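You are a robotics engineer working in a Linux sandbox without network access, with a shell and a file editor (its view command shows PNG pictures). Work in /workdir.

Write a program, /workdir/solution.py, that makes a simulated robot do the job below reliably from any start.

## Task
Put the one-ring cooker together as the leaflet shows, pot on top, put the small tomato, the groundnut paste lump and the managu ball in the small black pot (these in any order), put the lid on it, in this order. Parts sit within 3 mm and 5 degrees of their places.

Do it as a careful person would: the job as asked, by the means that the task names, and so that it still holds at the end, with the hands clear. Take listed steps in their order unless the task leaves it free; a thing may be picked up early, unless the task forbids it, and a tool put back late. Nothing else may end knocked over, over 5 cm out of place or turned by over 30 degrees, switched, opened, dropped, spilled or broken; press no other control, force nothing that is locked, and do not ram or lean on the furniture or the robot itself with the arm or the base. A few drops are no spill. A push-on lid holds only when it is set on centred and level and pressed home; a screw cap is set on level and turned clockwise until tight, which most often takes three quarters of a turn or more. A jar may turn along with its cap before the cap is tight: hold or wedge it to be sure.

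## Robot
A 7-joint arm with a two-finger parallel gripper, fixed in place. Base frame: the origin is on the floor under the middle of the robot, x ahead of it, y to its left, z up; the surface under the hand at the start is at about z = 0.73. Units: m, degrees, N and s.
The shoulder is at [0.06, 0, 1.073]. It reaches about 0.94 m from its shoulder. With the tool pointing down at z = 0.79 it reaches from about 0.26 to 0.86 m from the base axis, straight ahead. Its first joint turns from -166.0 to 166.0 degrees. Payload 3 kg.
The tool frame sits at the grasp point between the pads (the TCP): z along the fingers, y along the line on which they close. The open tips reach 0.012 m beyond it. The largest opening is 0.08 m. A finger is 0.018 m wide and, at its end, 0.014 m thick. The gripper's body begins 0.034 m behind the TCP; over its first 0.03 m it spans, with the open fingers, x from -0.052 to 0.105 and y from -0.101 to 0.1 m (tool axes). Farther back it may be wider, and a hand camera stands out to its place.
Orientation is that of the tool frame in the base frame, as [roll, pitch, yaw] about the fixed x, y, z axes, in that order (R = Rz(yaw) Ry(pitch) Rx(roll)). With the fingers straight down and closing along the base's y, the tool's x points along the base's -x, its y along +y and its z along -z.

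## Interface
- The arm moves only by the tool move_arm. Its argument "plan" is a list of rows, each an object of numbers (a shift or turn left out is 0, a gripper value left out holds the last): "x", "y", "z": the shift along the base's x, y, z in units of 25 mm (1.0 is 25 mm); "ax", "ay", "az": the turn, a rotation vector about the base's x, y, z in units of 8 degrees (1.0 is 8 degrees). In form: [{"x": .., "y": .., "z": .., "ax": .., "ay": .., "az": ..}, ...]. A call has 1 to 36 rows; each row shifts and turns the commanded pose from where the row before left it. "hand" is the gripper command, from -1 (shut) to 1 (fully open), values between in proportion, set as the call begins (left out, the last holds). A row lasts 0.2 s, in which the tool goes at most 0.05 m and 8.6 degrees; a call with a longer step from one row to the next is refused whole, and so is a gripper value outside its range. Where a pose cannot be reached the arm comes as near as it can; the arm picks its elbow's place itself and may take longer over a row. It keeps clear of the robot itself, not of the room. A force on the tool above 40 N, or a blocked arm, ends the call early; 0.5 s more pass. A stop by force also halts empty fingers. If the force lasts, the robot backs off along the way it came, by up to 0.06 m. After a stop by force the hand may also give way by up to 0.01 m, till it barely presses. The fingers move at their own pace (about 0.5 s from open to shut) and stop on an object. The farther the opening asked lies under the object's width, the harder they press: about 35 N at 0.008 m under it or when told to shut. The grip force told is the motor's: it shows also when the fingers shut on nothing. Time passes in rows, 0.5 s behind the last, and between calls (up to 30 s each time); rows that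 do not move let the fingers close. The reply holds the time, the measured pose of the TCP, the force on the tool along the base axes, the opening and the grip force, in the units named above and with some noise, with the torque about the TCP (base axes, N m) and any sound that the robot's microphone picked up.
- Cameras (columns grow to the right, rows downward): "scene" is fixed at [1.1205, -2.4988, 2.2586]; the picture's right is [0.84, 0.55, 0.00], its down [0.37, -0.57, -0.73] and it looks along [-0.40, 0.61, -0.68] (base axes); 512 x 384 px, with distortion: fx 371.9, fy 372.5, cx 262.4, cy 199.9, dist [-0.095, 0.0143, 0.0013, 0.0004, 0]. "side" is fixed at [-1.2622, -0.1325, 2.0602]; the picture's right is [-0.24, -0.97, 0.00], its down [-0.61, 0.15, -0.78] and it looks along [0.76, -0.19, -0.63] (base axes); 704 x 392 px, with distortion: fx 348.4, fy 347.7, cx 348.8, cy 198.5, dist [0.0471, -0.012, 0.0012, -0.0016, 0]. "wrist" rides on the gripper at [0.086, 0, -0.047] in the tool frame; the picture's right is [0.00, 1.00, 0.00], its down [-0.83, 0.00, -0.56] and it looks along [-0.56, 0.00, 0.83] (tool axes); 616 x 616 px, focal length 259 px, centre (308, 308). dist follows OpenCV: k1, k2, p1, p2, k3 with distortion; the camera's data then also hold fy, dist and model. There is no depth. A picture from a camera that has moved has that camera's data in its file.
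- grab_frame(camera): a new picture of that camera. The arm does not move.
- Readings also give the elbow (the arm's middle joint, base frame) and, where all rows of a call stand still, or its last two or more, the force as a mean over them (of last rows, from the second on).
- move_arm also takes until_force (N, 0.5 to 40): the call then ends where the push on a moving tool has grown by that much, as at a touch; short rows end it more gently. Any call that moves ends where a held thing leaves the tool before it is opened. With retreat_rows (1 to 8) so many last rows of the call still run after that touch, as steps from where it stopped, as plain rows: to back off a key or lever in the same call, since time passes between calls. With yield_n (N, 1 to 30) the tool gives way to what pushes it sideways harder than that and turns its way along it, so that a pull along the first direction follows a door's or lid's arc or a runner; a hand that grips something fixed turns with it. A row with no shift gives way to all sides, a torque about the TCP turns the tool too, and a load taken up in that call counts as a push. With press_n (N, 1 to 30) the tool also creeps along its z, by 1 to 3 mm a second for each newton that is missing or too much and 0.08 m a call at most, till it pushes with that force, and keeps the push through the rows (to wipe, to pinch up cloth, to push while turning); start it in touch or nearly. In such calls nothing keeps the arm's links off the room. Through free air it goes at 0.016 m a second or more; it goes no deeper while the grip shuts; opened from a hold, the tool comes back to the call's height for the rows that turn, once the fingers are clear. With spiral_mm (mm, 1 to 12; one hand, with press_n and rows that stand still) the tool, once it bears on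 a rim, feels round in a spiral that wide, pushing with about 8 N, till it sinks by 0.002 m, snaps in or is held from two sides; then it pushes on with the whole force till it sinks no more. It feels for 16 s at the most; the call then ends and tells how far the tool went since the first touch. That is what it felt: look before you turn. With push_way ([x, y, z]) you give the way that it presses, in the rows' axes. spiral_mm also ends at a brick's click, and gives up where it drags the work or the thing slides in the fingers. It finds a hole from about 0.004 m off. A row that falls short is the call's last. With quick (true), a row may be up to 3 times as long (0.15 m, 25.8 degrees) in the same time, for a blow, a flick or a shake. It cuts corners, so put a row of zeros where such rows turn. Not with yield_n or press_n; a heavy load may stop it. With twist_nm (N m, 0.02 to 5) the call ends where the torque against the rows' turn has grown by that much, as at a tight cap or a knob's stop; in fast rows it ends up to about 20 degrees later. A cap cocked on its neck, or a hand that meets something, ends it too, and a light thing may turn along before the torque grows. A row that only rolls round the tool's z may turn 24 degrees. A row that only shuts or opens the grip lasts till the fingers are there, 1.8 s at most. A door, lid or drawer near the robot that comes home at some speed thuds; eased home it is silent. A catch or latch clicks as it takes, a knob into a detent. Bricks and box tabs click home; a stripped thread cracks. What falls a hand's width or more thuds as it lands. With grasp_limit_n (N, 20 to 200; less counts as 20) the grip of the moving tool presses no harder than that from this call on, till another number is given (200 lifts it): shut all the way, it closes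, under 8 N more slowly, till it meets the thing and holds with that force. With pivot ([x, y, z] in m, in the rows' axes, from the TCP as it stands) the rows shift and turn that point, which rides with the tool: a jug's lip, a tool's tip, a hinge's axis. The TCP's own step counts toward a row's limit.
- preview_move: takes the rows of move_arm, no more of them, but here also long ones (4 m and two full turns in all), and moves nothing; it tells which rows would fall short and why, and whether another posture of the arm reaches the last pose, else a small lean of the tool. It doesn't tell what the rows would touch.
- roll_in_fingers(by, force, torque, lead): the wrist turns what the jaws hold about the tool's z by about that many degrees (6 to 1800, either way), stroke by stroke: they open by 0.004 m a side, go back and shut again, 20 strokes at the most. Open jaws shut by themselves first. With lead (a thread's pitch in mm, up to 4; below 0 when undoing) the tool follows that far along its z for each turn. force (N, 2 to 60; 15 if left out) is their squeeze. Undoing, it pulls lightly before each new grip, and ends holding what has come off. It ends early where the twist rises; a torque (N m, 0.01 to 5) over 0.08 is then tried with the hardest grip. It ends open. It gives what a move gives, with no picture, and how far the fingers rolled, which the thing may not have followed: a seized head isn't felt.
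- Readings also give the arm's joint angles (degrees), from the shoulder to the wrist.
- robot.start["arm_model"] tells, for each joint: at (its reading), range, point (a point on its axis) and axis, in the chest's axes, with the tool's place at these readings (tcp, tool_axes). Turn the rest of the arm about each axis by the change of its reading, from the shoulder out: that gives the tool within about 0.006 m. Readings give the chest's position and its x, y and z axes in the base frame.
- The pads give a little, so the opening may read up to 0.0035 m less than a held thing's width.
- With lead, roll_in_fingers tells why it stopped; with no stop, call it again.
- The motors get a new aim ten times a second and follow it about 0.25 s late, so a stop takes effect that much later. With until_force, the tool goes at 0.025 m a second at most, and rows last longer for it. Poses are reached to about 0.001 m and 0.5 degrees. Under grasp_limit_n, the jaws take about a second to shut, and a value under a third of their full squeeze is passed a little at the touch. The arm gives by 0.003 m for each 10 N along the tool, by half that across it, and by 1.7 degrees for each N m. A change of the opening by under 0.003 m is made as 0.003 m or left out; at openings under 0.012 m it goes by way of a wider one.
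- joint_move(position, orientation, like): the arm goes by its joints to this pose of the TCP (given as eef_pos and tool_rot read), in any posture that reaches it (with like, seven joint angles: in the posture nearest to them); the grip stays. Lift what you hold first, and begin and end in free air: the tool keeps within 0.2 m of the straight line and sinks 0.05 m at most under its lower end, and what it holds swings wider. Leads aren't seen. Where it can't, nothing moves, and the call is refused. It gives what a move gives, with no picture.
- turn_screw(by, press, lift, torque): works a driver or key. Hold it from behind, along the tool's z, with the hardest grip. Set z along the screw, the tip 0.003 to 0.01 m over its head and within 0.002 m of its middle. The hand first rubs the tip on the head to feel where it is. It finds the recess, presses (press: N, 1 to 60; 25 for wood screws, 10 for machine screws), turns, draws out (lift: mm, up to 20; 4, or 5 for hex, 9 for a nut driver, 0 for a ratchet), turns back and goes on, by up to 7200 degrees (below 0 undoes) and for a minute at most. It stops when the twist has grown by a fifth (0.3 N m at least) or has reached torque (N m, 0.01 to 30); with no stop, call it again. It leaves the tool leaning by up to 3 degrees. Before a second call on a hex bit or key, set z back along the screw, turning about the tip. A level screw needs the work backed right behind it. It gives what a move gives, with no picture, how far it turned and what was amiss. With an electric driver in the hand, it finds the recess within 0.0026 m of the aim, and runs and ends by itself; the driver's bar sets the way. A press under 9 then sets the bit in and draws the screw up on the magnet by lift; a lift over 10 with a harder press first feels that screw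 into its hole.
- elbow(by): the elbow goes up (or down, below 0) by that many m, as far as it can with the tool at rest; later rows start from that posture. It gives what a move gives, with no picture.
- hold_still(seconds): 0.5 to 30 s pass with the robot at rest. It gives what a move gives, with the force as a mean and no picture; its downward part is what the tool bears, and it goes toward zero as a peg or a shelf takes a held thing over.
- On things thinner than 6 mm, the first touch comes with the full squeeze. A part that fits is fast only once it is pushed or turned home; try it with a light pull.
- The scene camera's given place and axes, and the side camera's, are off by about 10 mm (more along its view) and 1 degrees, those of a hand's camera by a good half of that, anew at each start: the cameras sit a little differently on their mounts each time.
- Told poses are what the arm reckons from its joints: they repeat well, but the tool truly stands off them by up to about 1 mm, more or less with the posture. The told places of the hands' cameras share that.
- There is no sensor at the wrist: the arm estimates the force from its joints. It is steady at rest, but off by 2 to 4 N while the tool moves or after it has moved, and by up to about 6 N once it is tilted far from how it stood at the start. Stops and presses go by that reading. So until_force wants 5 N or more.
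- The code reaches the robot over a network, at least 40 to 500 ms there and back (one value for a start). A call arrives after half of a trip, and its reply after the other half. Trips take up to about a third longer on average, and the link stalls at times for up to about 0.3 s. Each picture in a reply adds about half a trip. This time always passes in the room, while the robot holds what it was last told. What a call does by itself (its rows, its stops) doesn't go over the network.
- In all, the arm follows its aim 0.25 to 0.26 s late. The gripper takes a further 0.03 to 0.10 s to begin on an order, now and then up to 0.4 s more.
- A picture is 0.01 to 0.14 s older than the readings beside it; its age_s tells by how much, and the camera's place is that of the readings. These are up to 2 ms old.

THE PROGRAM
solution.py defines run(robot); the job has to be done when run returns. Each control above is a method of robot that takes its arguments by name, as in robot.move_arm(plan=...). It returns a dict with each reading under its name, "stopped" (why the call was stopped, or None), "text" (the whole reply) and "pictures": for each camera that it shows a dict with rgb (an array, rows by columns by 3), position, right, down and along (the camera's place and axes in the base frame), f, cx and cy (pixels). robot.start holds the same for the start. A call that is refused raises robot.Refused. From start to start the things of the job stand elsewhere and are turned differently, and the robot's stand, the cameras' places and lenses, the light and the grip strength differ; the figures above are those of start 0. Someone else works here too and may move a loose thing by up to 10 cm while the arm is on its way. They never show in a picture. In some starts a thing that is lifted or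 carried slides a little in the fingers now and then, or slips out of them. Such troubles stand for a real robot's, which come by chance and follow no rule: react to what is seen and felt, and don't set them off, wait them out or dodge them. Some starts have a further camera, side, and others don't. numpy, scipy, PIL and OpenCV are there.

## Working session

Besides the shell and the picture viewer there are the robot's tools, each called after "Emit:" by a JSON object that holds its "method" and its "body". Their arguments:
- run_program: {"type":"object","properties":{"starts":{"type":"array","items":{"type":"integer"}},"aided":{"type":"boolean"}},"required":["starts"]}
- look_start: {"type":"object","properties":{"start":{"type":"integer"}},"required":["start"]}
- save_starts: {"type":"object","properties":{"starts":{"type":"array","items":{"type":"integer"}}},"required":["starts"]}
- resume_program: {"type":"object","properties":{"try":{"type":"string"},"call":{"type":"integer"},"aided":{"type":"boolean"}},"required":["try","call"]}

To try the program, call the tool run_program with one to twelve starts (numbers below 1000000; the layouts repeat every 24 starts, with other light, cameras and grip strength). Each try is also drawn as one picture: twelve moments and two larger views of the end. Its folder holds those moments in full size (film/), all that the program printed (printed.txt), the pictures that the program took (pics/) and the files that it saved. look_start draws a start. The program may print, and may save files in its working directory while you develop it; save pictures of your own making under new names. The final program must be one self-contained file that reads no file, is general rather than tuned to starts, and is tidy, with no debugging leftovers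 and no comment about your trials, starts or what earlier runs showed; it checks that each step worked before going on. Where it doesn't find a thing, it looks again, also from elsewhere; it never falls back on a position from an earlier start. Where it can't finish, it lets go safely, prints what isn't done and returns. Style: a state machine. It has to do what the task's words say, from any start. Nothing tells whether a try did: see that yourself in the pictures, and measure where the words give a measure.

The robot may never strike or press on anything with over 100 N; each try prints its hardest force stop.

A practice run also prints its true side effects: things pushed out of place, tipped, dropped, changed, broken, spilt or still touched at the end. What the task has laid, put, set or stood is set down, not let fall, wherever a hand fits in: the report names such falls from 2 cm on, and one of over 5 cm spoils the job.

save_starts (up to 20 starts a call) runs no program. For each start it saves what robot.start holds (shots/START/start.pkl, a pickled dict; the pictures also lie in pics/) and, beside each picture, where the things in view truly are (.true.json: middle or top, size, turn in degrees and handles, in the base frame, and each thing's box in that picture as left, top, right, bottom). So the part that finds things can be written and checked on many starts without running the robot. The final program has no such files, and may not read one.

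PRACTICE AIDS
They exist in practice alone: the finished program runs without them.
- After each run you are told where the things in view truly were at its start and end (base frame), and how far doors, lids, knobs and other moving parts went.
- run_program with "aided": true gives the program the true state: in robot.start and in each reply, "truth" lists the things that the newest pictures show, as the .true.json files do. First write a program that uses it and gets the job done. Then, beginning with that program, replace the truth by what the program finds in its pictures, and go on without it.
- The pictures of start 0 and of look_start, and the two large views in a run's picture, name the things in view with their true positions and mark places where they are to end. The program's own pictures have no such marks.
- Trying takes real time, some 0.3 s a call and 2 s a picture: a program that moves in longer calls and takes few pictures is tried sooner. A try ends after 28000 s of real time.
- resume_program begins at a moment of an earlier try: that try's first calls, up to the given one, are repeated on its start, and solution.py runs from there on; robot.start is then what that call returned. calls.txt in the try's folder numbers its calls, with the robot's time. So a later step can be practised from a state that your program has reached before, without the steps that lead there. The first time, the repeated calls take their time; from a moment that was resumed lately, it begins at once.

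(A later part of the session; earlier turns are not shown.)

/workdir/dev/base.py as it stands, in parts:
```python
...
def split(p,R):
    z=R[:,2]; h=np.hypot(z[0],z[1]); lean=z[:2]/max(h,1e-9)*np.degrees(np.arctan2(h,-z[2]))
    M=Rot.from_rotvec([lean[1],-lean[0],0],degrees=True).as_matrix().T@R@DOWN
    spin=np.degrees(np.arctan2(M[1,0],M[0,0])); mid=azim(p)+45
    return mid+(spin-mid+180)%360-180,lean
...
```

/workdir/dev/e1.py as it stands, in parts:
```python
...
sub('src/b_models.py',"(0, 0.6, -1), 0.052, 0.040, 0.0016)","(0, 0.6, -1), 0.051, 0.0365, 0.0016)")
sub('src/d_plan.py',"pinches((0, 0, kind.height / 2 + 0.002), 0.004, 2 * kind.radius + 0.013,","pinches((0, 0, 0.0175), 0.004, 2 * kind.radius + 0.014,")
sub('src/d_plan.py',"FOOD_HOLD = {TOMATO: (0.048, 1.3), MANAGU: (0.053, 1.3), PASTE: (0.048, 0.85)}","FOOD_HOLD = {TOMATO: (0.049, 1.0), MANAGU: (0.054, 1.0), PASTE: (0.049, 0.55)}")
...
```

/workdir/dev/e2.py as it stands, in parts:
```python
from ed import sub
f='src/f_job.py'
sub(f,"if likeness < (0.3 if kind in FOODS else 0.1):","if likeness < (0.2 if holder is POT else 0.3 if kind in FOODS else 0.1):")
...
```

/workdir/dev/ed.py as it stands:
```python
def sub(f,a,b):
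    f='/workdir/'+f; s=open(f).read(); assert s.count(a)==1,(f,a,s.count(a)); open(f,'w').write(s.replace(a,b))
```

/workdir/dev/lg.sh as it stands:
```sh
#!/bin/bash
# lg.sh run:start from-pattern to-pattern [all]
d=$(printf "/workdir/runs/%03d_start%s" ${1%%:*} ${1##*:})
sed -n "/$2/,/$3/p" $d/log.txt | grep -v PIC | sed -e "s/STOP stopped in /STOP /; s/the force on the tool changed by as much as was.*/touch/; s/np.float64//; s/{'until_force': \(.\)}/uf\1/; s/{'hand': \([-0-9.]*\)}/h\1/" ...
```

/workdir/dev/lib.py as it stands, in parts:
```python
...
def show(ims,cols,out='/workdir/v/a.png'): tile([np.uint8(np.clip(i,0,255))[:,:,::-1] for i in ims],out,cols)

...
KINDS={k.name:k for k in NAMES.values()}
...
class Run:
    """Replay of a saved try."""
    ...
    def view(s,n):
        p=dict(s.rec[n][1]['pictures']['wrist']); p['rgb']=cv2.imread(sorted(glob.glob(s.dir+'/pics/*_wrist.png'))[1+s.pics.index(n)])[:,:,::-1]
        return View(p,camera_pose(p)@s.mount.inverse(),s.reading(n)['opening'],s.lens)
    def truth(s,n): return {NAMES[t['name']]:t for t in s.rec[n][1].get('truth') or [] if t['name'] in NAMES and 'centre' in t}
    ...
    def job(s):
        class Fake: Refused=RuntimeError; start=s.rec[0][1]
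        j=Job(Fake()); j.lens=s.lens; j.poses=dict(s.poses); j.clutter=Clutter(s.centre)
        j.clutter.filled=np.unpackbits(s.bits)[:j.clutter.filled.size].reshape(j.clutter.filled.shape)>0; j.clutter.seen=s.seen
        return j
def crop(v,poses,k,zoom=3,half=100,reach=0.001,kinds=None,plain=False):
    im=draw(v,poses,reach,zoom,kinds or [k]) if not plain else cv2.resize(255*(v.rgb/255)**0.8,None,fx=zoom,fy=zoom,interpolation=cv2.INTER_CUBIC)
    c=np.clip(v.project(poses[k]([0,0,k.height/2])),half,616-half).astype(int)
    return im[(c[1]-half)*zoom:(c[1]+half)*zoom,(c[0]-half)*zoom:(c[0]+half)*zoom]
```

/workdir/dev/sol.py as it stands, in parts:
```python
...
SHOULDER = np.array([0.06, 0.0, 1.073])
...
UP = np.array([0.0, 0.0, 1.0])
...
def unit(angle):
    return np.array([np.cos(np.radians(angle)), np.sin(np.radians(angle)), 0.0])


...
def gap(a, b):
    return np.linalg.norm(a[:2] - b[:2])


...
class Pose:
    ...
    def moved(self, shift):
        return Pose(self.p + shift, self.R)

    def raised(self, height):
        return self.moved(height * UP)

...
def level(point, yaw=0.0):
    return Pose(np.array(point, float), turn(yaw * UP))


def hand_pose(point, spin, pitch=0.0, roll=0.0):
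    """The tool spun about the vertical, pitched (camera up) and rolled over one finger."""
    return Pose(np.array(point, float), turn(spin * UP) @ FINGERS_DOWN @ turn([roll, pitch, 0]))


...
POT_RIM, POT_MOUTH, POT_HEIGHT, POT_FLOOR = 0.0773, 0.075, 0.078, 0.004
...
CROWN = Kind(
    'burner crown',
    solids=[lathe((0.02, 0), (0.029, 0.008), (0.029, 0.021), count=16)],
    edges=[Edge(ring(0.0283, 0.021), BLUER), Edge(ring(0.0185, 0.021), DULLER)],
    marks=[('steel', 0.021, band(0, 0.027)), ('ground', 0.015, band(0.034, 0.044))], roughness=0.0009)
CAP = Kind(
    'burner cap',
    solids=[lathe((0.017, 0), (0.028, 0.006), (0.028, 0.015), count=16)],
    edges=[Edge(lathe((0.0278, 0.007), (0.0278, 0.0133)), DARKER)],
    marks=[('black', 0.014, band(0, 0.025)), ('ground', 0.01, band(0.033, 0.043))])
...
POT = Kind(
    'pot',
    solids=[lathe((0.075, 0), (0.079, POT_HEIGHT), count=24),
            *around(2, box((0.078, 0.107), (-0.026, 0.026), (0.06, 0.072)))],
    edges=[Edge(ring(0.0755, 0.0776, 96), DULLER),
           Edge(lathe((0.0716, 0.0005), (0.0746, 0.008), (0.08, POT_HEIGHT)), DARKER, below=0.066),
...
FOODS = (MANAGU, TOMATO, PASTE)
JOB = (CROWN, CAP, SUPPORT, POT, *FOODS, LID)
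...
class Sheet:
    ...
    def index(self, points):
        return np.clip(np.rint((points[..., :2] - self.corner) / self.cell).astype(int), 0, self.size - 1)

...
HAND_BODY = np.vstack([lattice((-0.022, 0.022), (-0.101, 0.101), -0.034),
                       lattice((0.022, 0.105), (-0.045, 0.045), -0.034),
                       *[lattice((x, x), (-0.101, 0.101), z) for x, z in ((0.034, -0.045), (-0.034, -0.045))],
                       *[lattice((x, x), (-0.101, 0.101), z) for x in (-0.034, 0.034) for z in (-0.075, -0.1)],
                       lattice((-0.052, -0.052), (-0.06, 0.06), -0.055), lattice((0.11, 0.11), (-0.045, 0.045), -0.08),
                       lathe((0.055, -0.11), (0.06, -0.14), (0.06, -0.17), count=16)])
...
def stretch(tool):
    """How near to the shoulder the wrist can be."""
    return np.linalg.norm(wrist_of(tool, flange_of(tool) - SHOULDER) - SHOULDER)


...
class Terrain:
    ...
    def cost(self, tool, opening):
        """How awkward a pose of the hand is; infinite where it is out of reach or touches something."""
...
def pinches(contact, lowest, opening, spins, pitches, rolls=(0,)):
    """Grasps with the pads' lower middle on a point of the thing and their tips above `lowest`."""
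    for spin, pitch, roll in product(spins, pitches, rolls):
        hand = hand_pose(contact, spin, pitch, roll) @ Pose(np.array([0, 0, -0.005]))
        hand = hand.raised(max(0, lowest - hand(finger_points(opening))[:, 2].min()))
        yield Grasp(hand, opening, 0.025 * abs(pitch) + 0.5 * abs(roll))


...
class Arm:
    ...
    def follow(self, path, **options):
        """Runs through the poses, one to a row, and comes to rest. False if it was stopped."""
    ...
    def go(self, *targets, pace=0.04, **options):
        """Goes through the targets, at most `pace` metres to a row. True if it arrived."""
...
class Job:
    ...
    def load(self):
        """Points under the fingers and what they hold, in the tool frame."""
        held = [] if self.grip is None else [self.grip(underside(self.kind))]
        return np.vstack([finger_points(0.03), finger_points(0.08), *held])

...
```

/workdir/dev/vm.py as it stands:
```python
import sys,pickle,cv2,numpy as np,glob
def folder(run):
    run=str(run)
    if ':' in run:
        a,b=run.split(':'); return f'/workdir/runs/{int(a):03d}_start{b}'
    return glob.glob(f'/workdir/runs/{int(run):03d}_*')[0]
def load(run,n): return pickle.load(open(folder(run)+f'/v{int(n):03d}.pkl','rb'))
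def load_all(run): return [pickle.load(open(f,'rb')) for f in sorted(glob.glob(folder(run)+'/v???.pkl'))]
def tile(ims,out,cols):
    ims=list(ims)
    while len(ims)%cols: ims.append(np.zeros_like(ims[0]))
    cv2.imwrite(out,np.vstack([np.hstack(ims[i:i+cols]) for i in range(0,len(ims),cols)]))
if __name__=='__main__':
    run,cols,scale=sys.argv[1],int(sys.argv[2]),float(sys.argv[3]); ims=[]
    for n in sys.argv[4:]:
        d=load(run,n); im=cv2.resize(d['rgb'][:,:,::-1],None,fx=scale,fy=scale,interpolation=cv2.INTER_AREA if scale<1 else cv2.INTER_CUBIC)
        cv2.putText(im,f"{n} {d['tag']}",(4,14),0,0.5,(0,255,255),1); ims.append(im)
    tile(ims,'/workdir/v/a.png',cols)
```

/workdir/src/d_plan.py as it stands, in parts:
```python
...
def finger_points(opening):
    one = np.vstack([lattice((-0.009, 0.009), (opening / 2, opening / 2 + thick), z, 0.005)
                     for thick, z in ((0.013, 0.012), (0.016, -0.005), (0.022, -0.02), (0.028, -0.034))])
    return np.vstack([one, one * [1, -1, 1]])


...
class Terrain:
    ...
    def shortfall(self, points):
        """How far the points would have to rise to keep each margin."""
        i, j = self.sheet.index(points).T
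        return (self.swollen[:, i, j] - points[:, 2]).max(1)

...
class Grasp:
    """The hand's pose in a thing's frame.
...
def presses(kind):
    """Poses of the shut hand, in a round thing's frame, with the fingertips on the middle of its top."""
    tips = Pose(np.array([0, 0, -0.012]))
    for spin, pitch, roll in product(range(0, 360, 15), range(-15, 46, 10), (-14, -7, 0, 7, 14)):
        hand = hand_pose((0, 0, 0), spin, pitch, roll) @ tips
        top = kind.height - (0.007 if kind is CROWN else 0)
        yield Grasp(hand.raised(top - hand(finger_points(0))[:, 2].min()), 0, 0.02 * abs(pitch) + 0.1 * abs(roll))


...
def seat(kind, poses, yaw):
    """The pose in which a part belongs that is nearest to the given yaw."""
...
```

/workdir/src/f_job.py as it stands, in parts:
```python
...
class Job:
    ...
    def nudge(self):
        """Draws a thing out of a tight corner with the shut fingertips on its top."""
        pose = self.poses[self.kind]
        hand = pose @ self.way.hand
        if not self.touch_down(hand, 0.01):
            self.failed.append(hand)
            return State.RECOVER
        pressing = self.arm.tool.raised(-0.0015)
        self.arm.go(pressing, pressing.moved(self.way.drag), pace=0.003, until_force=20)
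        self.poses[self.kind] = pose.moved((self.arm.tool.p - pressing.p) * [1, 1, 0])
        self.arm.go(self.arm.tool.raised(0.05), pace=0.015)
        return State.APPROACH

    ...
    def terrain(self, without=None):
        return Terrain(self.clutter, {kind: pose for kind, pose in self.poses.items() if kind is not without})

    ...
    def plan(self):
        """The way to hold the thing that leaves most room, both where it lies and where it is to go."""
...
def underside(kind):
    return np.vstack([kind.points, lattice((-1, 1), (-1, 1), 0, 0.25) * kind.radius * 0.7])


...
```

View /workdir/v/a.png

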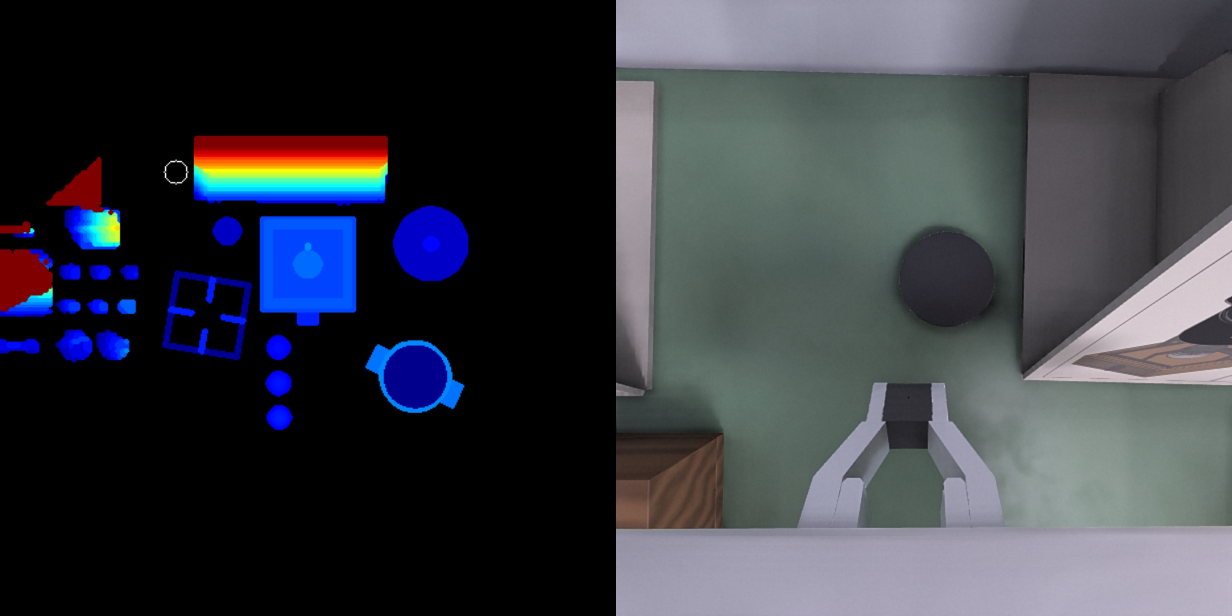

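```bash
cd /workdir/dev && cat > t_moves.py <<'EOF'
from lib import *
import os
for d in sorted(glob.glob('/workdir/runs/0*_start*')):
    if not os.path.exists(d+'/rec.pkl') or int(d.split('/')[-1][:3])<int(sys.argv[1]): continue
    rec=pickle.load(open(d+'/rec.pkl','rb')); last={}; first={}; out=[]
    for n,(name,r) in enumerate(rec):
        if not r.get('pictures'): continue
        for t in r.get('truth') or []:
            if 'centre' not in t: continue
            c=np.array(t['centre']); k=t['name']; first.setdefault(k,c)
            if k in last and last[k][2]<0.78 and abs(c[2]-last[k][2])<0.003 and np.linalg.norm(c-last[k])>0.012 and np.linalg.norm(last[k]-first[k])<0.003:
                out.append(f"{k[-10:]} #{n} d{np.linalg.norm(c-last[k])*1000:.0f} r{gap(last[k],SHOULDER):.2f}>{gap(c,SHOULDER):.2f}")
            last[k]=c
    print(d.split('/')[-1],out)
EOF
python3 t_moves.py 17
```

```text
017_start75 [' thumb nut #11 d68 r0.81>0.85', ' thumb nut #66 d68 r0.81>0.85']
018_start100 [' thumb nut #68 d68 r0.83>0.88', ' thumb nut #70 d68 r0.83>0.88']
018_start101 []
018_start102 ['rner crown #24 d98 r0.81>0.72', ' thumb nut #53 d68 r0.86>0.91', ' thumb nut #55 d68 r0.86>0.91']
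018_start103 [' thumb nut #46 d68 r0.81>0.85', ' thumb nut #48 d68 r0.81>0.85', ' thumb nut #67 d68 r0.81>0.85']
018_start104 [' thumb nut #21 d68 r0.86>0.89', ' thumb nut #23 d68 r0.86>0.89', 'burner cap #44 d69 r0.77>0.81', 'paste lump #264 d75 r0.38>0.45']
018_start105 [' thumb nut #11 d68 r0.81>0.85']
018_start106 [' thumb nut #11 d68 r0.80>0.83', ' thumb nut #63 d68 r0.80>0.83', ' thumb nut #65 d68 r0.80>0.83']
018_start107 [' thumb nut #11 d68 r0.78>0.82', ' thumb nut #87 d68 r0.78>0.82', ' thumb nut #89 d68 r0.78>0.82', ' thumb nut #251 d68 r0.78>0.82']
018_start96 [' thumb nut #11 d68 r0.86>0.89', ' thumb nut #70 d68 r0.86>0.89', 'el pot lid #190 d73 r0.79>0.72']
018_start97 []
018_start98 [' thumb nut #43 d68 r0.81>0.85', ' thumb nut #45 d68 r0.81>0.85']
018_start99 [' thumb nut #11 d68 r0.81>0.85', ' thumb nut #41 d68 r0.81>0.85', ' thumb nut #61 d68 r0.81>0.85']
024_start101 [' thumb nut #11 d68 r0.85>0.89', ' thumb nut #45 d68 r0.85>0.89', 'burner cap #47 d94 r0.87>0.79', ' thumb nut #50 d68 r0.85>0.89', ' thumb nut #52 d68 r0.85>0.89', ' thumb nut #54 d68 r0.85>0.89']
024_start109 ['rner crown #24 d53 r0.86>0.81', ' thumb nut #62 d68 r0.93>0.98', ' thumb nut #64 d68 r0.93>0.98', ' thumb nut #85 d68 r0.93>0.98', 'paste lump #253 d14 r0.53>0.54']
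024_start98 [' thumb nut #43 d68 r0.81>0.85', ' thumb nut #45 d68 r0.81>0.85']
027_start108 [' thumb nut #11 d68 r0.80>0.83', ' thumb nut #65 d68 r0.80>0.83']
027_start110 [' thumb nut #48 d68 r0.75>0.79', 'burner cap #50 d55 r0.87>0.92', ' thumb nut #50 d68 r0.75>0.79', ' thumb nut #51 d68 r0.75>0.79', ' thumb nut #52 d68 r0.75>0.79', ' thumb nut #53 d68 r0.75>0.79', ' thumb nut #54 d68 r0.75>0.79', ' thumb nut #55 d68 r0.75>0.79', ' thumb nut #56 d68 r0.75>0.79', ' thumb nut #57 d68 r0.75>0.79', ' thumb nut #58 d68 r0.75>0.79']
027_start111 [' thumb nut #11 d68 r0.81>0.85', ' thumb nut #42 d68 r0.81>0.85', ' thumb nut #44 d68 r0.81>0.85']
027_start112 [' thumb nut #13 d68 r0.78>0.81', ' thumb nut #49 d68 r0.78>0.81', ' thumb nut #51 d68 r0.78>0.81', 'burner cap #59 d90 r0.87>0.79', ' thumb nut #59 d68 r0.78>0.81', ' thumb nut #61 d68 r0.78>0.81', 'paste lump #250 d17 r0.52>0.51', ' thumb nut #269 d68 r0.78>0.81', 'el pot lid #306 d60 r0.83>0.77']
027_start113 [' thumb nut #23 d68 r0.86>0.91', ' thumb nut #25 d68 r0.86>0.91', ' thumb nut #43 d68 r0.86>0.91', ' thumb nut #62 d68 r0.86>0.91']
027_start114 [' thumb nut #11 d69 r0.81>0.84', 'paste lump #262 d16 r0.43>0.41', ' thumb nut #281 d69 r0.81>0.84', 'el pot lid #350 d16 r0.87>0.85']
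027_start115 [' thumb nut #13 d68 r0.86>0.89', ' thumb nut #46 d68 r0.86>0.89', ' thumb nut #48 d68 r0.86>0.89', ' thumb nut #54 d68 r0.86>0.89', ' thumb nut #61 d68 r0.86>0.89', ' thumb nut #63 d68 r0.86>0.89', ' thumb nut #65 d68 r0.86>0.89', ' thumb nut #82 d68 r0.86>0.89', ' thumb nut #84 d68 r0.86>0.89', ' thumb nut #90 d68 r0.86>0.89', ' thumb nut #99 d68 r0.86>0.89', ' thumb nut #101 d68 r0.86>0.89']
027_start116 [' thumb nut #44 d68 r0.86>0.91', 'anagu ball #155 d19 r0.50>0.50']
027_start117 [' thumb nut #11 d68 r0.75>0.79', ' thumb nut #23 d68 r0.75>0.79', ' thumb nut #46 d68 r0.75>0.79', ' thumb nut #48 d68 r0.75>0.79', 'burner cap #55 d15 r0.86>0.85', ' thumb nut #58 d68 r0.75>0.79', ' thumb nut #60 d68 r0.75>0.79', ' thumb nut #70 d68 r0.75>0.79', ' thumb nut #75 d68 r0.75>0.79', ' thumb nut #77 d68 r0.75>0.79', ' thumb nut #87 d68 r0.75>0.79', ' thumb nut #89 d68 r0.75>0.79', ' thumb nut #97 d68 r0.75>0.79', ' thumb nut #99 d68 r0.75>0.79', ' thumb nut #101 d68 r0.75>0.79', 'all tomato #258 d23 r0.51>0.49']
027_start118 [' thumb nut #44 d68 r0.81>0.85', ' thumb nut #46 d68 r0.81>0.85']
027_start119 [' thumb nut #11 d68 r0.86>0.89']
027_start98 [' thumb nut #47 d68 r0.81>0.85', ' thumb nut #49 d68 r0.81>0.85']
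```

```bash
cd /workdir/runs && for f in $(grep -l "== nudge" 0[12]*/log.txt); do echo $f; grep -B14 -A7 "== nudge" $f | grep -E "until_force': (5|20)|track|plan|locate" | sed -e "s/STOP stopped in /STOP /; s/the force on the tool changed by as much as was.*/touch/" | cut -c1-150 | grep -B2 -A3 "until_force': 20" | grep -v "^--" | head -24; done 2>/dev/null | head -90
```

```text
024_start109/log.txt
   track burner crown True [0.7873, 0.3549, 0.73] y-0.0 t0.0 0.92/118 c0.69 err[0.3, -1.1, 0.5] dy4.0 tt0
  #35 89.9s n23 {'until_force': 5} [0.7844, 0.3584, 0.7601] s154 p14.9 r-14.4 w0.0 g17.9 F[0.0, -1.7, -0.3] STOP row 16: touch
  #36 97.3s n34 {'until_force': 20} [0.7081, 0.4029, 0.76] s148 p15.1 r-14.3 w0.0 g17.0 F[2.1, -1.7, 4.2]    
   plan ([31.527, 0.764, 0.749, -10.0, 0.0, 0.0], 2.6, None) cpu1.0
   track burner crown True [0.7095, 0.4001, 0.73] y-0.0 t0.0 0.98/129 c0.82 err[-0.5, -0.9, 0.5] dy3.0 tt0
027_start112/log.txt
   track burner cap True [0.9159, 0.1911, 0.73] y-0.0 t0.0 0.72/53 c0.98 err[3.9, 0.1, 0.5] dy-2.0 tt0
  #54 125.6s n23 {'until_force': 5} [0.9104, 0.1852, 0.7622] s198 p45.1 r13.9 w0.0 g21.7 F[-1.0, 5.2, 2.3] STOP row 17: touch
  #55 133.1s n34 {'until_force': 20} [0.8331, 0.1403, 0.7623] s200 p45.3 r13.8 w0.0 g22.0 F[1.8, 5.4, 5.2]   el65 
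   plan ([10.552, 0.792, 0.749, 70.0, -15.0, -0.0], 0.0, None) cpu1.4
   track burner cap True [0.8344, 0.145, 0.73] y0.0 t0.0 0.95/79 c0.98 err[0.4, -1.0, 0.5] dy-1.0 tt0
027_start114/log.txt
   track lid True [0.8671, 0.3169, 0.73] y-0.0 t0.0 1.00/241 c0.84 err[0.1, 0.9, -0.5] dy7.0 tt0
  #345 685.6s n23 {'until_force': 5} [0.8628, 0.3103, 0.7879] s189 p34.9 r14.0 w0.0 g16.6 F[-2.2, -0.8, 2.1] STOP row 15: touch
  #346 693.0s n34 {'until_force': 20} [0.8172, 0.233, 0.7861] s193 p34.9 r14.1 w0.0 g16.3 F[-1.9, 1.0, -0.5]   el42 
   plan ([17.487, 0.798, 0.766, 170.0, 8.0, -0.0], 0.0, None) cpu0.2
   locate lid True [0.8595, 0.3025, 0.73] y-0.0 t0.0 1.00/318 c0.82 err[0.5, 0.5, -0.5] dy-7.0 tt0
   track lid True [0.8595, 0.3025, 0.73] y-0.0 t0.0 1.00/318 c0.82 err[0.5, 0.5, -0.5] dy-7.0 tt0
027_start117/log.txt
   track burner cap True [0.8807, 0.2377, 0.73] y0.0 t0.0 0.93/68 c0.98 err[-1.3, -0.3, 0.5] dy-3.0 tt0
  #51 116.2s n23 {'until_force': 5} [0.8786, 0.235, 0.7617] s59 p-15.1 r14.3 w0.0 g27.1 F[-0.2, 1.3, 0.3] STOP row 17: touch
  #52 121.6s n24 {'until_force': 20} [0.8484, 0.1828, 0.76] s62 p-15.1 r14.3 w0.0 g27.1 F[-0.7, 0.7, -0.6]    
   plan ([13.228, 0.811, 0.749, 0.0, -15.0, 0.0], 0.0, None) cpu1.3
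   locate burner cap True [0.8746, 0.2238, 0.73] y0.0 t0.0 0.94/78 c0.98 err[-1.4, -0.2, 0.5] dy-7.0 tt0
   track burner cap True [0.8746, 0.2238, 0.73] y0.0 t0.0 0.94/78 c0.98 err[-1.4, -0.2, 0.5] dy-7.0 tt0
   track burner cap True [0.8751, 0.2237, 0.73] y0.0 t0.0 0.96/69 c0.99 err[-0.9, -0.3, 0.5] dy-7.0 tt0
  #62 144.9s n23 {'until_force': 5} [0.8725, 0.221, 0.7615] s59 p-15.0 r14.0 w0.0 g29.2 F[-1.5, 0.5, 1.4] STOP row 16: touch
  #63 150.3s n24 {'until_force': 20} [0.8197, 0.191, 0.7603] s61 p-15.0 r14.1 w0.0 g29.6 F[0.3, 2.2, -0.5]    
   plan ([14.214, 0.786, 0.748, 70.0, -8.0, -0.0], 0.0, None) cpu1.6
   locate burner cap True [0.8708, 0.2213, 0.73] y-0.0 t0.0 0.95/74 c0.97 err[-1.2, 0.3, 0.5] dy6.0 tt0
   track burner cap True [0.8708, 0.2213, 0.73] y-0.0 t0.0 0.95/74 c0.97 err[-1.2, 0.3, 0.5] dy6.0 tt0
   track burner cap True [0.8711, 0.2211, 0.73] y-0.0 t0.0 0.96/69 c0.99 err[-0.9, 0.1, 0.5] dy6.0 tt0
  #83 194.1s n23 {'until_force': 5} [0.8685, 0.2185, 0.7614] s60 p-14.8 r13.7 w0.0 g29.0 F[-0.8, 0.8, 0.5] STOP row 16: touch
  #84 199.5s n24 {'until_force': 20} [0.8075, 0.2187, 0.76] s58 p-14.9 r13.8 w0.0 g29.5 F[-0.4, 2.5, -0.1]    
   plan ([16.394, 0.782, 0.748, 80.0, -8.0, -0.0], 0.0, None) cpu1.4
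   locate burner cap True [0.8628, 0.2214, 0.73] y-0.0 t0.0 0.96/80 c0.99 err[-1.2, 0.4, 0.5] dy-6.0 tt0
   track burner cap True [0.8628, 0.2214, 0.73] y-0.0 t0.0 0.96/80 c0.99 err[-1.2, 0.4, 0.5] dy-6.0 tt0
   track burner cap True [0.8631, 0.2214, 0.73] y-0.0 t0.0 0.97/68 c0.99 err[-0.9, 0.4, 0.5] dy-6.0 tt0
  #93 218.9s n23 {'until_force': 5} [0.8611, 0.2192, 0.7603] s45 p-14.9 r7.0 w0.0 g27.7 F[0.1, 1.1, 1.2] STOP row 15: touch
  #94 224.3s n24 {'until_force': 20} [0.8085, 0.1895, 0.7589] s46 p-14.9 r7.0 w0.0 g26.9 F[0.5, 0.7, -1.3]    
   plan ([14.329, 0.775, 0.747, 130.0, 0.0, -0.0], 0.11, None) cpu1.7
   locate burner cap True [0.8558, 0.217, 0.73] y-0.0 t0.0 0.83/84 c0.99 err[-1.2, -0.0, 0.5] dy7.0 tt0
   track burner cap True [0.8558, 0.217, 0.73] y-0.0 t0.0 0.83/84 c0.99 err[-1.2, -0.0, 0.5] dy7.0 tt0
```

```bash
cd /workdir && cat > solution.py <<'EOF'
import numpy as np
def run(robot):
    def mv(d,step,**k):
        d=np.array(d,float); n=int(np.ceil(np.linalg.norm(d)/step)); return robot.move_arm(plan=[dict(zip('xyz',map(float,d/n/25)))]*n+[{},{}],**k)
    def where():
        return [(t['name'][-4:],t['centre']) for t in robot.grab_frame(camera='wrist')['truth'] if t['name'] in('little burner cap','steel pot lid')]
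    print(where())
    for f in (6,10,15):
        r=robot.move_arm(plan=[{}]*4,press_n=f,push_way=[0,0,-1]); print(r['eef_pos'],r['force'],r['stopped'])
        r=mv([-9,-13,0],3,press_n=f,push_way=[0,0,-1]); print(f,r['eef_pos'],r['force'],r['stopped'],where())
    mv([0,0,40],10)
EOF
```

```text
(no output)
```

Emit:
{"method": "resume_program", "body": {"try": "027_start117", "call": 51, "aided": true}}

```text
start 117: the program ran to its end; ended at 130 s after 11 calls; force stops 0; side effects: none; picture: runs/054_start117/film.png
truly, at the start (base frame, m): burner crown middle [0.747, 0.103, 0.74], turned -81.0 degrees; little burner cap middle [0.882, 0.238, 0.737], turned -147.0 degrees; square pan support middle [0.593, 0.102, 0.753], turned -172.0 degrees; small black pot middle [0.54, -0.41, 0.769], turned 27.0 degrees; small tomato middle [0.559, -0.106, 0.757], turned -49.0 degrees; groundnut paste lump middle [0.409, -0.162, 0.755], turned -159.0 degrees; managu ball middle [0.485, -0.134, 0.758], turned -159.0 degrees; steel pot lid middle [0.785, -0.39, 0.75], turned -88.0 degrees; upper burr middle [0.565, 0.315, 0.74], turned -90.0 degrees; crank grip middle [0.655, 0.29, 0.758], turned -90.0 degrees; lower burr middle [0.565, 0.405, 0.737], turned -90.0 degrees; spacer collar middle [0.655, 0.355, 0.745], turned -90.0 degrees; feed worm middle [0.655, 0.418, 0.747], turned -90.0 degrees
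truly, at the end (base frame, m): burner crown middle [0.75, -0.12, 0.802], turned -165.0 degrees; little burner cap middle [0.857, 0.2, 0.737], turned -146.0 degrees; square pan support middle [0.593, 0.102, 0.753], turned -172.0 degrees; small black pot middle [0.54, -0.41, 0.769], turned 27.0 degrees; small tomato middle [0.559, -0.106, 0.757], turned -49.0 degrees; groundnut paste lump middle [0.409, -0.162, 0.755], turned -159.0 degrees; managu ball middle [0.485, -0.134, 0.758], turned -159.0 degrees; steel pot lid middle [0.785, -0.39, 0.75], turned -88.0 degrees; spindle cap middle [0.73, 0.282, 0.74], turned -90.0 degrees; mill spindle middle [0.83, 0.355, 0.829], turned -90.0 degrees; spindle holder middle [0.83, 0.355, 0.752], turned -90.0 degrees; mill thumb nut middle [0.73, 0.347, 0.739], turned -90.0 degrees; crank grip middle [0.655, 0.29, 0.758], turned -90.0 degrees; mill thumb nut middle [0.73, 0.415, 0.739], turned -90.0 degrees; upper burr middle [0.565, 0.315, 0.74], turned -90.0 degrees; one-ring cooker middle [0.748, -0.12, 0.769], turned -90.0 degrees
[(' cap', [0.882, 0.238, 0.737]), (' lid', [0.785, -0.39, 0.75])]
[0.8791, 0.2345, 0.7615] [-0.9, 0.3, 5.7] None
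6 [0.8701, 0.222, 0.761] [1.0, 2.2, 5.5] None [(' cap', [0.875, 0.226, 0.742]), (' lid', [0.785, -0.39, 0.75])]
[0.8703, 0.2222, 0.761] [0.1, 2.1, 9.5] None
10 [0.862, 0.208, 0.761] [-0.6, 1.3, 10.1] None [(' cap', [0.867, 0.212, 0.742]), (' lid', [0.785, -0.39, 0.75])]
[0.8629, 0.2082, 0.7611] [-2.1, 1.6, 15.4] None
15 [0.8549, 0.1968, 0.761] [3.3, 4.2, 15.1] None [(' cap', [0.86, 0.201, 0.743]), (' lid', [0.785, -0.39, 0.75])]
```

Emit:
{"method": "resume_program", "body": {"try": "027_start114", "call": 345, "aided": true}}

```text
start 114: the program ran to its end; ended at 699 s after 11 calls; force stops 0; side effects: none; picture: runs/055_start114/film.png
truly, at the start (base frame, m): burner crown middle [0.567, 0.548, 0.74], turned 37.0 degrees; little burner cap middle [0.524, 0.731, 0.737], turned -97.0 degrees; square pan support middle [0.367, 0.482, 0.753], turned 80.0 degrees; small black pot middle [0.697, 0.093, 0.769], turned -138.0 degrees; small tomato middle [0.521, 0.351, 0.757], turned -18.0 degrees; groundnut paste lump middle [0.422, 0.225, 0.755], turned -128.0 degrees; managu ball middle [0.472, 0.289, 0.758], turned -128.0 degrees; steel pot lid middle [0.867, 0.316, 0.75], turned -37.0 degrees; upper burr middle [0.247, 0.622, 0.74], turned -45.0 degrees; crank grip middle [0.329, 0.668, 0.758], turned -45.0 degrees; lower burr middle [0.184, 0.686, 0.737], turned -45.0 degrees; spacer collar middle [0.283, 0.714, 0.745], turned -45.0 degrees; feed worm middle [0.238, 0.759, 0.747], turned -45.0 degrees; spindle cap middle [0.387, 0.716, 0.74], turned -45.0 degrees; prep board middle [0.471, 0.288, 0.734], turned -128.0 degrees; mill thumb nut middle [0.342, 0.762, 0.739], turned -45.0 degrees
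truly, at the end (base frame, m): square pan support middle [0.686, 0.445, 0.811], turned 45.0 degrees; small black pot middle [0.686, 0.445, 0.873], turned -45.0 degrees; small tomato middle [0.661, 0.468, 0.856], turned -85.0 degrees; pot top [0.686, 0.445, 0.838], turned -45.0 degrees; groundnut paste lump middle [0.708, 0.458, 0.861], turned -157.0 degrees; managu ball middle [0.685, 0.414, 0.858], turned -65.0 degrees; steel pot lid middle [0.842, 0.278, 0.75], turned -38.0 degrees; one-ring cooker middle [0.684, 0.444, 0.769], turned -45.0 degrees; leaflet middle [0.853, 0.612, 0.863], turned -45.0 degrees; sugar pot lid middle [1.05, 0.004, 0.745], turned -45.0 degrees; sugar pot middle [1.142, 0.095, 0.759], turned -45.0 degrees; prep board middle [0.472, 0.288, 0.734], turned -128.0 degrees
[(' lid', [0.867, 0.316, 0.75])]
[0.8629, 0.3103, 0.7878] [-3.0, -1.6, 5.6] None
6 [0.8545, 0.2977, 0.7876] [-1.7, 0.5, 5.9] None [(' lid', [0.859, 0.304, 0.75])]
[0.8545, 0.2977, 0.7876] [-4.2, 0.3, 10.3] None
10 [0.8456, 0.2852, 0.7876] [-1.0, 2.3, 10.2] None [(' lid', [0.85, 0.292, 0.75])]
[0.8455, 0.2852, 0.7876] [-3.5, 1.9, 14.9] None
15 [0.8389, 0.2711, 0.7875] [2.5, 2.9, 14.0] None [(' lid', [0.844, 0.278, 0.75])]
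```

```bash
cd /workdir/dev && python3 - <<'EOF'
from ed import sub
sub('src/f_job.py','''        pressing = self.arm.tool.raised(-0.0015)
        self.arm.go(pressing, pressing.moved(self.way.drag), pace=0.003, until_force=20)
        self.poses[self.kind] = pose.moved((self.arm.tool.p - pressing.p) * [1, 1, 0])
''','''        start, press = self.arm.tool, {'press_n': 7, 'push_way': [0, 0, -1]}
        if self.arm.follow([start] * 2, **press):
            self.arm.go(self.arm.tool.moved(self.way.drag), pace=0.003, until_force=20, **press)
        self.poses[self.kind] = pose.moved((self.arm.tool.p - start.p) * [1, 1, 0])
''')
sub('src/d_plan.py','''    tips = Pose(np.array([0, 0, -0.012]))
    for spin, pitch, roll in product(range(0, 360, 15), range(-15, 46, 10), (-14, -7, 0, 7, 14)):
        hand = hand_pose((0, 0, 0), spin, pitch, roll) @ tips
        top = kind.height - (0.007 if kind is CROWN else 0)
        yield Grasp(hand.raised(top - hand(finger_points(0))[:, 2].min()), 0, 0.02 * abs(pitch) + 0.1 * abs(roll))
''','''    for spin, pitch, roll in product(range(0, 360, 12), range(-15, 56, 10), (-14, -7, 0, 7, 14)):
        hand = hand_pose((0, 0, 0), spin, pitch, roll)
        tips = hand(finger_points(0))
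        lowest = tips[tips[:, 2] < tips[:, 2].min() + 0.002].mean(0)
        if kind is CROWN:  # its top is a hollow, which the tips hook into
            lowest = np.r_[hand([0, 0, 0.012])[:2], tips[:, 2].min() + 0.007]
        yield Grasp(hand.moved(kind.height * UP - lowest), 0, 0.02 * abs(pitch) + 0.1 * abs(roll))
''')
EOF
cat > t_mc.py <<'EOF'
from lib import *
rng=np.random.default_rng(1)
kinds=[KINDS[k] for k in sys.argv[1].split(',')]; N=int(sys.argv[2])
for s in sys.argv[3:]:
    r=Run(s); o=[]
    for k in kinds:
        j=r.job()
        for p in JOB[:JOB.index(k)]:
            j.poses[p]=seat(p,j.poses,0) if p not in FOODS else level([*j.poses[POT].p[:2],j.poses[POT].p[2]+POT_FLOOR])
        j.kind=k; home=j.poses[k]; te=j.terrain(k); bad=[]; drags=0; n=0
        for _ in range(300):
            d=rng.uniform(0.05,0.1)*unit(rng.uniform(0,360)); p=home.moved(d)
            if te.shortfall(p(underside(k)))[2]>0: continue
            n+=1; j.poses[k]=p
            for step in range(4):
                w=j.plan()
                if w is None or w.drag is None: break
                j.poses[k]=j.poses[k].moved(w.drag); drags+=step==0
            if w is None or w.drag is not None: bad.append((np.round(p.p[:2],3).tolist(),round(gap(p.p,SHOULDER),3)))
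            if n==N: break
        o.append(f"{k.name[-5:]} r{gap(home.p,SHOULDER):.2f} drag{drags}/{n} bad{bad}")
    print(s,' | '.join(o),flush=True)
EOF
python3 build.py; export OMP_NUM_THREADS=1 OPENBLAS_NUM_THREADS=1
(python3 t_mc.py "burner crown,burner cap" 8 18:{96..107} > /tmp/a.txt 2>&1 &  python3 t_mc.py "burner crown,burner cap" 8 27:{108,110,111,112,113,114,115,116,117,118,119} 24:109 > /tmp/b.txt 2>&1; wait); cat /tmp/a.txt /tmp/b.txt
```

```text
18:96 crown r0.88 drag5/8 bad[([0.468, 0.837], np.float64(0.931)), ([0.456, 0.863], np.float64(0.949))] | r cap r0.80 drag0/8 bad[]
18:97 crown r0.77 drag1/8 bad[] | r cap r0.68 drag0/8 bad[]
18:98 crown r0.76 drag0/8 bad[] | r cap r0.87 drag0/8 bad[([0.931, 0.288], np.float64(0.918)), ([0.918, 0.353], np.float64(0.928)), ([0.9, 0.352], np.float64(0.91)), ([0.946, 0.286], np.float64(0.931))]
18:99 crown r0.81 drag1/8 bad[([0.921, 0.266], np.float64(0.901))] | r cap r0.70 drag0/8 bad[]
18:100 crown r0.71 drag0/8 bad[] | r cap r0.86 drag0/8 bad[([0.849, 0.412], np.float64(0.89)), ([0.915, 0.308], np.float64(0.909)), ([0.9, 0.348], np.float64(0.909)), ([0.889, 0.377], np.float64(0.91)), ([0.949, 0.332], np.float64(0.949)), ([0.913, 0.355], np.float64(0.924))]
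Traceback (most recent call last):
  File "/workdir/dev/t_mc.py", line 5, in <module>
    r=Run(s); o=[]
  File "/workdir/dev/lib.py", line 49, in __init__
    mp,mR,table,s.bias,P,s.bits,s.seen,s.centre=pickle.load(open(s.dir+'/survey.pkl','rb'))
                                                            ~~~~^^^^^^^^^^^^^^^^^^^^^^^^^^
FileNotFoundError: [Errno 2] No such file or directory: '/workdir/runs/018_start101/survey.pkl'
27:108 crown r0.75 drag0/8 bad[] | r cap r0.87 drag0/8 bad[([0.879, -0.432], np.float64(0.926)), ([0.878, -0.371], np.float64(0.898)), ([0.892, -0.461], np.float64(0.951)), ([0.889, -0.393], np.float64(0.918)), ([0.871, -0.487], np.float64(0.946))]
27:110 crown r0.77 drag0/8 bad[] | r cap r0.87 drag2/8 bad[([0.914, 0.297], np.float64(0.904)), ([0.966, 0.225], np.float64(0.933)), ([0.968, 0.258], np.float64(0.944)), ([0.925, 0.25], np.float64(0.901))]
27:111 crown r0.75 drag0/8 bad[] | r cap r0.77 drag0/8 bad[]
27:112 crown r0.79 drag1/8 bad[] | r cap r0.87 drag0/8 bad[([0.968, 0.173], np.float64(0.924)), ([0.955, 0.238], np.float64(0.926)), ([0.982, 0.171], np.float64(0.938)), ([0.959, 0.121], np.float64(0.907))]
27:113 crown r0.85 drag0/8 bad[([0.889, 0.441], np.float64(0.939)), ([0.845, 0.465], np.float64(0.913)), ([0.871, 0.445], np.float64(0.925)), ([0.837, 0.453], np.float64(0.899)), ([0.858, 0.437], np.float64(0.909)), ([0.877, 0.462], np.float64(0.939))] | r cap r0.78 drag0/8 bad[]
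27:114 crown r0.75 drag0/8 bad[] | r cap r0.87 drag0/8 bad[([0.585, 0.793], np.float64(0.951)), ([0.527, 0.791], np.float64(0.918))]
27:115 crown r0.78 drag0/8 bad[] | r cap r0.81 drag0/8 bad[]
27:116 crown r0.69 drag0/8 bad[] | r cap r0.81 drag1/8 bad[([0.88, 0.38], np.float64(0.904))]
27:117 crown r0.69 drag0/8 bad[] | r cap r0.85 drag0/8 bad[([0.907, 0.281], np.float64(0.892)), ([0.943, 0.224], np.float64(0.911)), ([0.959, 0.186], np.float64(0.918)), ([0.958, 0.294], np.float64(0.945))]
27:118 crown r0.76 drag0/8 bad[] | r cap r0.86 drag0/8 bad[([0.934, 0.326], np.float64(0.932)), ([0.937, 0.24], np.float64(0.909))]
27:119 crown r0.57 drag0/8 bad[] | r cap r0.86 drag1/8 bad[([0.502, 0.823], np.float64(0.934)), ([0.467, 0.807], np.float64(0.904)), ([0.531, 0.812], np.float64(0.939))]
24:109 crown r0.86 drag3/8 bad[] | r cap r0.87 drag0/8 bad[([0.834, 0.543], np.float64(0.945)), ([0.895, 0.485], np.float64(0.965)), ([0.81, 0.549], np.float64(0.929)), ([0.832, 0.503], np.float64(0.921)), ([0.859, 0.449], np.float64(0.916))]
```

```bash
cd /workdir/dev && python3 - <<'EOF'
from lib import *
from scipy.optimize import brentq
for spin in (180,150,120,90):
  o=[]
  for pitch,roll in [(p,0) for p in (0,15,25,35,45,55,65)]+[(35,14),(35,-14),(45,14),(45,-14)]:
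    h=hand_pose((0,0,0),spin,pitch,roll); tips=h(finger_points(0)); low=tips[tips[:,2]<tips[:,2].min()+0.002].mean(0)
    f=lambda r,S: stretch(h.moved(np.array([0.06+r,0,0.745])-low))-S
    o.append(f"p{pitch},{roll}:{brentq(f,0.5,1.2,args=(0.714,)):.3f}/{brentq(f,0.5,1.2,args=(0.719,)):.3f} b{(h.moved(0.745*UP-low)(HAND_BODY)[:,2].min()-0.73)*1000:.0f}")
  print(spin,' '.join(o))
EOF
```

```text
180 p0,0:0.794/0.799 b61 p15,0:0.836/0.841 b55 p25,0:0.861/0.866 b50 p35,0:0.877/0.883 b45 p45,0:0.887/0.892 b32 p55,0:0.887/0.892 b18 p65,0:0.876/0.882 b4 p35,14:0.877/0.882 b23 p35,-14:0.877/0.882 b23 p45,14:0.888/0.893 b16 p45,-14:0.888/0.893 b16
150 p0,0:0.794/0.799 b61 p15,0:0.830/0.835 b55 p25,0:0.853/0.858 b50 p35,0:0.868/0.873 b45 p45,0:0.880/0.885 b32 p55,0:0.886/0.891 b18 p65,0:0.889/0.895 b4 p35,14:0.878/0.883 b23 p35,-14:0.852/0.857 b23 p45,14:0.885/0.890 b16 p45,-14:0.867/0.872 b16
120 p0,0:0.794/0.799 b61 p15,0:0.814/0.819 b55 p25,0:0.826/0.832 b50 p35,0:0.835/0.840 b45 p45,0:0.840/0.845 b32 p55,0:0.842/0.847 b18 p65,0:0.840/0.845 b4 p35,14:0.861/0.866 b23 p35,-14:0.800/0.805 b23 p45,14:0.864/0.870 b16 p45,-14:0.807/0.812 b16
90 p0,0:0.794/0.799 b61 p15,0:0.791/0.796 b55 p25,0:0.787/0.792 b50 p35,0:0.780/0.785 b45 p45,0:0.770/0.775 b32 p55,0:0.758/0.763 b18 p65,0:0.744/0.749 b4 p35,14:0.817/0.822 b23 p35,-14:0.736/0.741 b23 p45,14:0.807/0.812 b16 p45,-14:0.728/0.733 b16
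```

```bash
cd /workdir/dev && ./lg.sh 27:116 "== choose burner cap" "== choose pan" | grep -E "^==|track|locate|held|plan|seated|thud" | cut -c1-140; python3 - <<'EOF'
from lib import *
r=Run('27:116'); ims=[]
P=[n for n in r.pics if 40<n<85]; print(P)
for n in P:
    t=r.truth(n).get(CAP)
    if t: 
        print(n,t['centre'],t['tilt']); v=r.view(n); ims.append(crop(v,{CAP:level(np.array(t['centre'])-[0,0,0.007])},CAP,2,75,plain=True))
show(ims[:12],4)
EOF
```

```text
== choose burner cap -> APPROACH cpu0.0
   plan ([25.678, 0.81, 0.749, 40.0, -15.0, -0.0], 0.0, None) cpu1.4
   track burner cap True [0.7914, 0.3509, 0.73] y0.0 t0.0 0.87/77 c0.98 err[-1.6, -1.1, 0.5] dy1.0 tt0
   track burner cap True [0.7913, 0.3508, 0.73] y0.0 t0.0 0.97/64 c0.98 err[-1.7, -1.2, 0.5] dy1.0 tt0
== approach burner cap -> GRASP cpu1.9
== grasp burner cap -> CARRY cpu0.0
  #49 109.4s n20  [0.7869, 0.2475, 0.8607] s21 p-15.2 r0.1 w0.0 g23.1 F[0.7, 0.6, -0.5] STOP row 10: the held thing left the tool; the comma
== carry burner cap -> RECOVER cpu0.1
   held False [0.7871, 0.2479, 0.8819] y-0.3 t0.3 slid [0. 0. 0.] 0.13/39 c0.10 
== recover burner cap -> LOSS cpu0.2
== loss burner cap -> SEARCH cpu0.0
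   locate burner cap True [0.778, 0.3223, 0.725] y0.0 t1.0 0.99/146 c0.98 
== search burner cap -> APPROACH cpu1.2
   plan ([24.176, 0.787, 0.743, 40.029, -7.074, 0.36], 0.0, None) cpu1.4
   track burner cap True [0.7784, 0.3221, 0.725] y0.0 t1.0 1.00/78 c0.96 
   track burner cap True [0.7786, 0.3215, 0.7251] y0.0 t1.0 0.94/68 c0.94 
== approach burner cap -> GRASP cpu1.9
== grasp burner cap -> CARRY cpu0.0
== carry burner cap -> LINE_UP cpu0.1
   held True [0.7484, 0.0798, 0.8552] y0.0 t0.5 slid [0.1 0.1 0.4] 0.75/44 c0.84 err[-1.5, -1.3, -5.3] dy-3.0 tt179
== line_up burner cap -> SET_DOWN cpu0.2
== set_down burner cap -> VERIFY cpu0.0
   track burner cap True [0.7488, 0.0799, 0.8076] y0.0 t0.2 0.96/146 c0.96 err[-1.2, -0.1, -4.9] dy-3.0 tt180
   seated burner cap True [-0.   0.5  1.6] [0.7488, 0.0799, 0.8076] y0.0 t0.2
== verify burner cap -> CHOOSE cpu0.7
== choose pan support -> APPROACH cpu0.0
[42, 44, 51, 54, 56, 59, 62, 64, 69, 76, 78, 80, 82]
42 [0.793, 0.352, 0.737] 0
44 [0.793, 0.352, 0.737] 0
69 [0.75, 0.081, 0.868] 179
76 [0.75, 0.08, 0.82] 180
78 [0.75, 0.08, 0.82] 180
80 [0.75, 0.08, 0.82] 180
82 [0.75, 0.08, 0.82] 180
```

View /workdir/v/a.png

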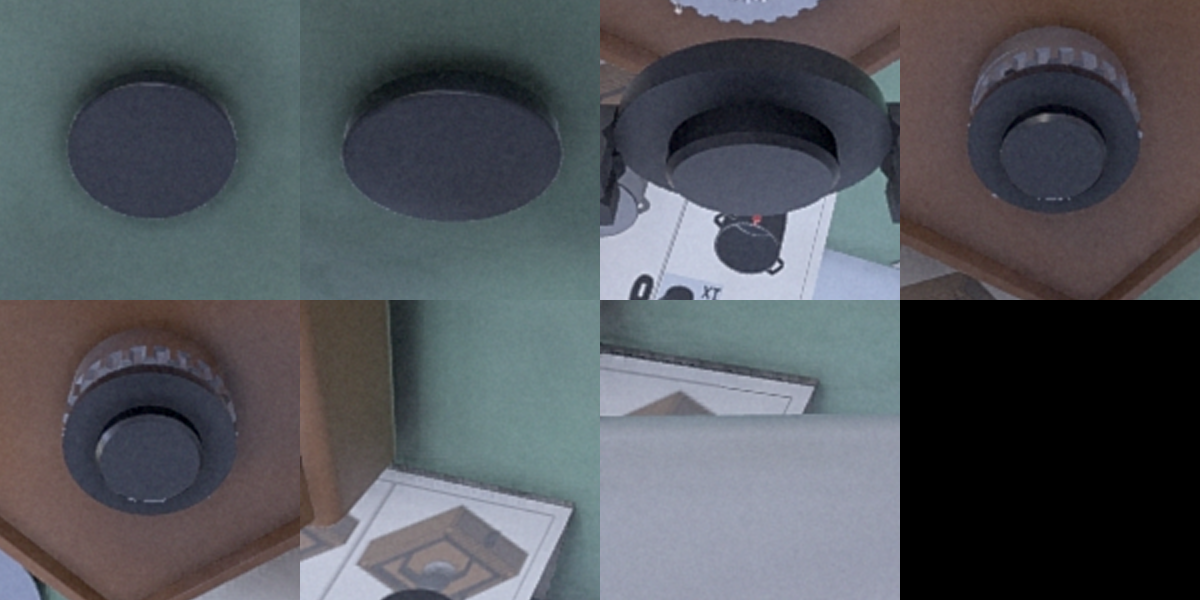

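```bash
cd /workdir/dev && python3 - <<'EOF'
from lib import *
r=Run('27:116'); ims=[]
P={CAP:level([0.7784,0.3221,0.73])}
for n in (54,56,59,62,64):
    v=r.view(n); ims.append(crop(v,P,CAP,2,75,plain=True)); print(n,v.tool.p.round(3),[ (t['name'],t.get('centre'),t.get('tilt')) for t in r.rec[n][1]['truth'] if 'cap' in t['name']])
ims.append(cv2.resize(r.view(54).rgb,(300,300)))
show(ims,3)
j=r.job(); j.poses[CROWN]=seat(CROWN,j.poses,0); te=j.terrain(CAP)
for sp in range(0,360,20):
    w=[*pinches((0.7784,0.3221,0.734),0.733,0.072,[sp],[50])][0]
    print(sp,round(te.cost(w.hand,0.072),1),w.hand.p.round(4),round(w.hand(HAND_BODY)[:,2].min(),4),round(stretch(w.hand),3))
print(r.rec[44][1]['truth'][0])
EOF
```

```text
54 [0.705 0.193 0.986] []
56 [0.712 0.313 0.984] []
59 [0.821 0.232 1.004] []
62 [0.778 0.323 0.843] []
64 [0.779 0.322 0.782] []
0 inf [0.7822 0.3221 0.7476] 0.7431 0.887
20 inf [0.782  0.3234 0.7476] 0.7431 0.901
40 inf [0.7813 0.3246 0.7476] 0.7431 0.895
60 inf [0.7803 0.3254 0.7476] 0.7431 0.87
80 inf [0.7791 0.3259 0.7476] 0.7431 0.828
100 inf [0.7777 0.3259 0.7476] 0.7431 0.777
120 inf [0.7765 0.3254 0.7476] 0.7431 0.723
140 0.7 [0.7755 0.3246 0.7476] 0.7431 0.674
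160 0.7 [0.7748 0.3234 0.7476] 0.7431 0.64
180 0.7 [0.7746 0.3221 0.7476] 0.7431 0.624
200 inf [0.7748 0.3208 0.7476] 0.7431 0.625
220 inf [0.7755 0.3196 0.7476] 0.7431 0.624
240 inf [0.7765 0.3188 0.7476] 0.7431 0.631
260 inf [0.7777 0.3183 0.7476] 0.7431 0.658
280 inf [0.7791 0.3183 0.7476] 0.7431 0.702
300 inf [0.7803 0.3188 0.7476] 0.7431 0.754
320 inf [0.7813 0.3196 0.7476] 0.7431 0.808
340 inf [0.782  0.3208 0.7476] 0.7431 0.854
{'name': 'burner crown', 'centre': [0.75, 0.08, 0.802], 'size': [0.058, 0.058, 0.021], 'yaw': 150.0, 'tilt': 0, 'foot_top_z': [0.792, 0.813]}
```

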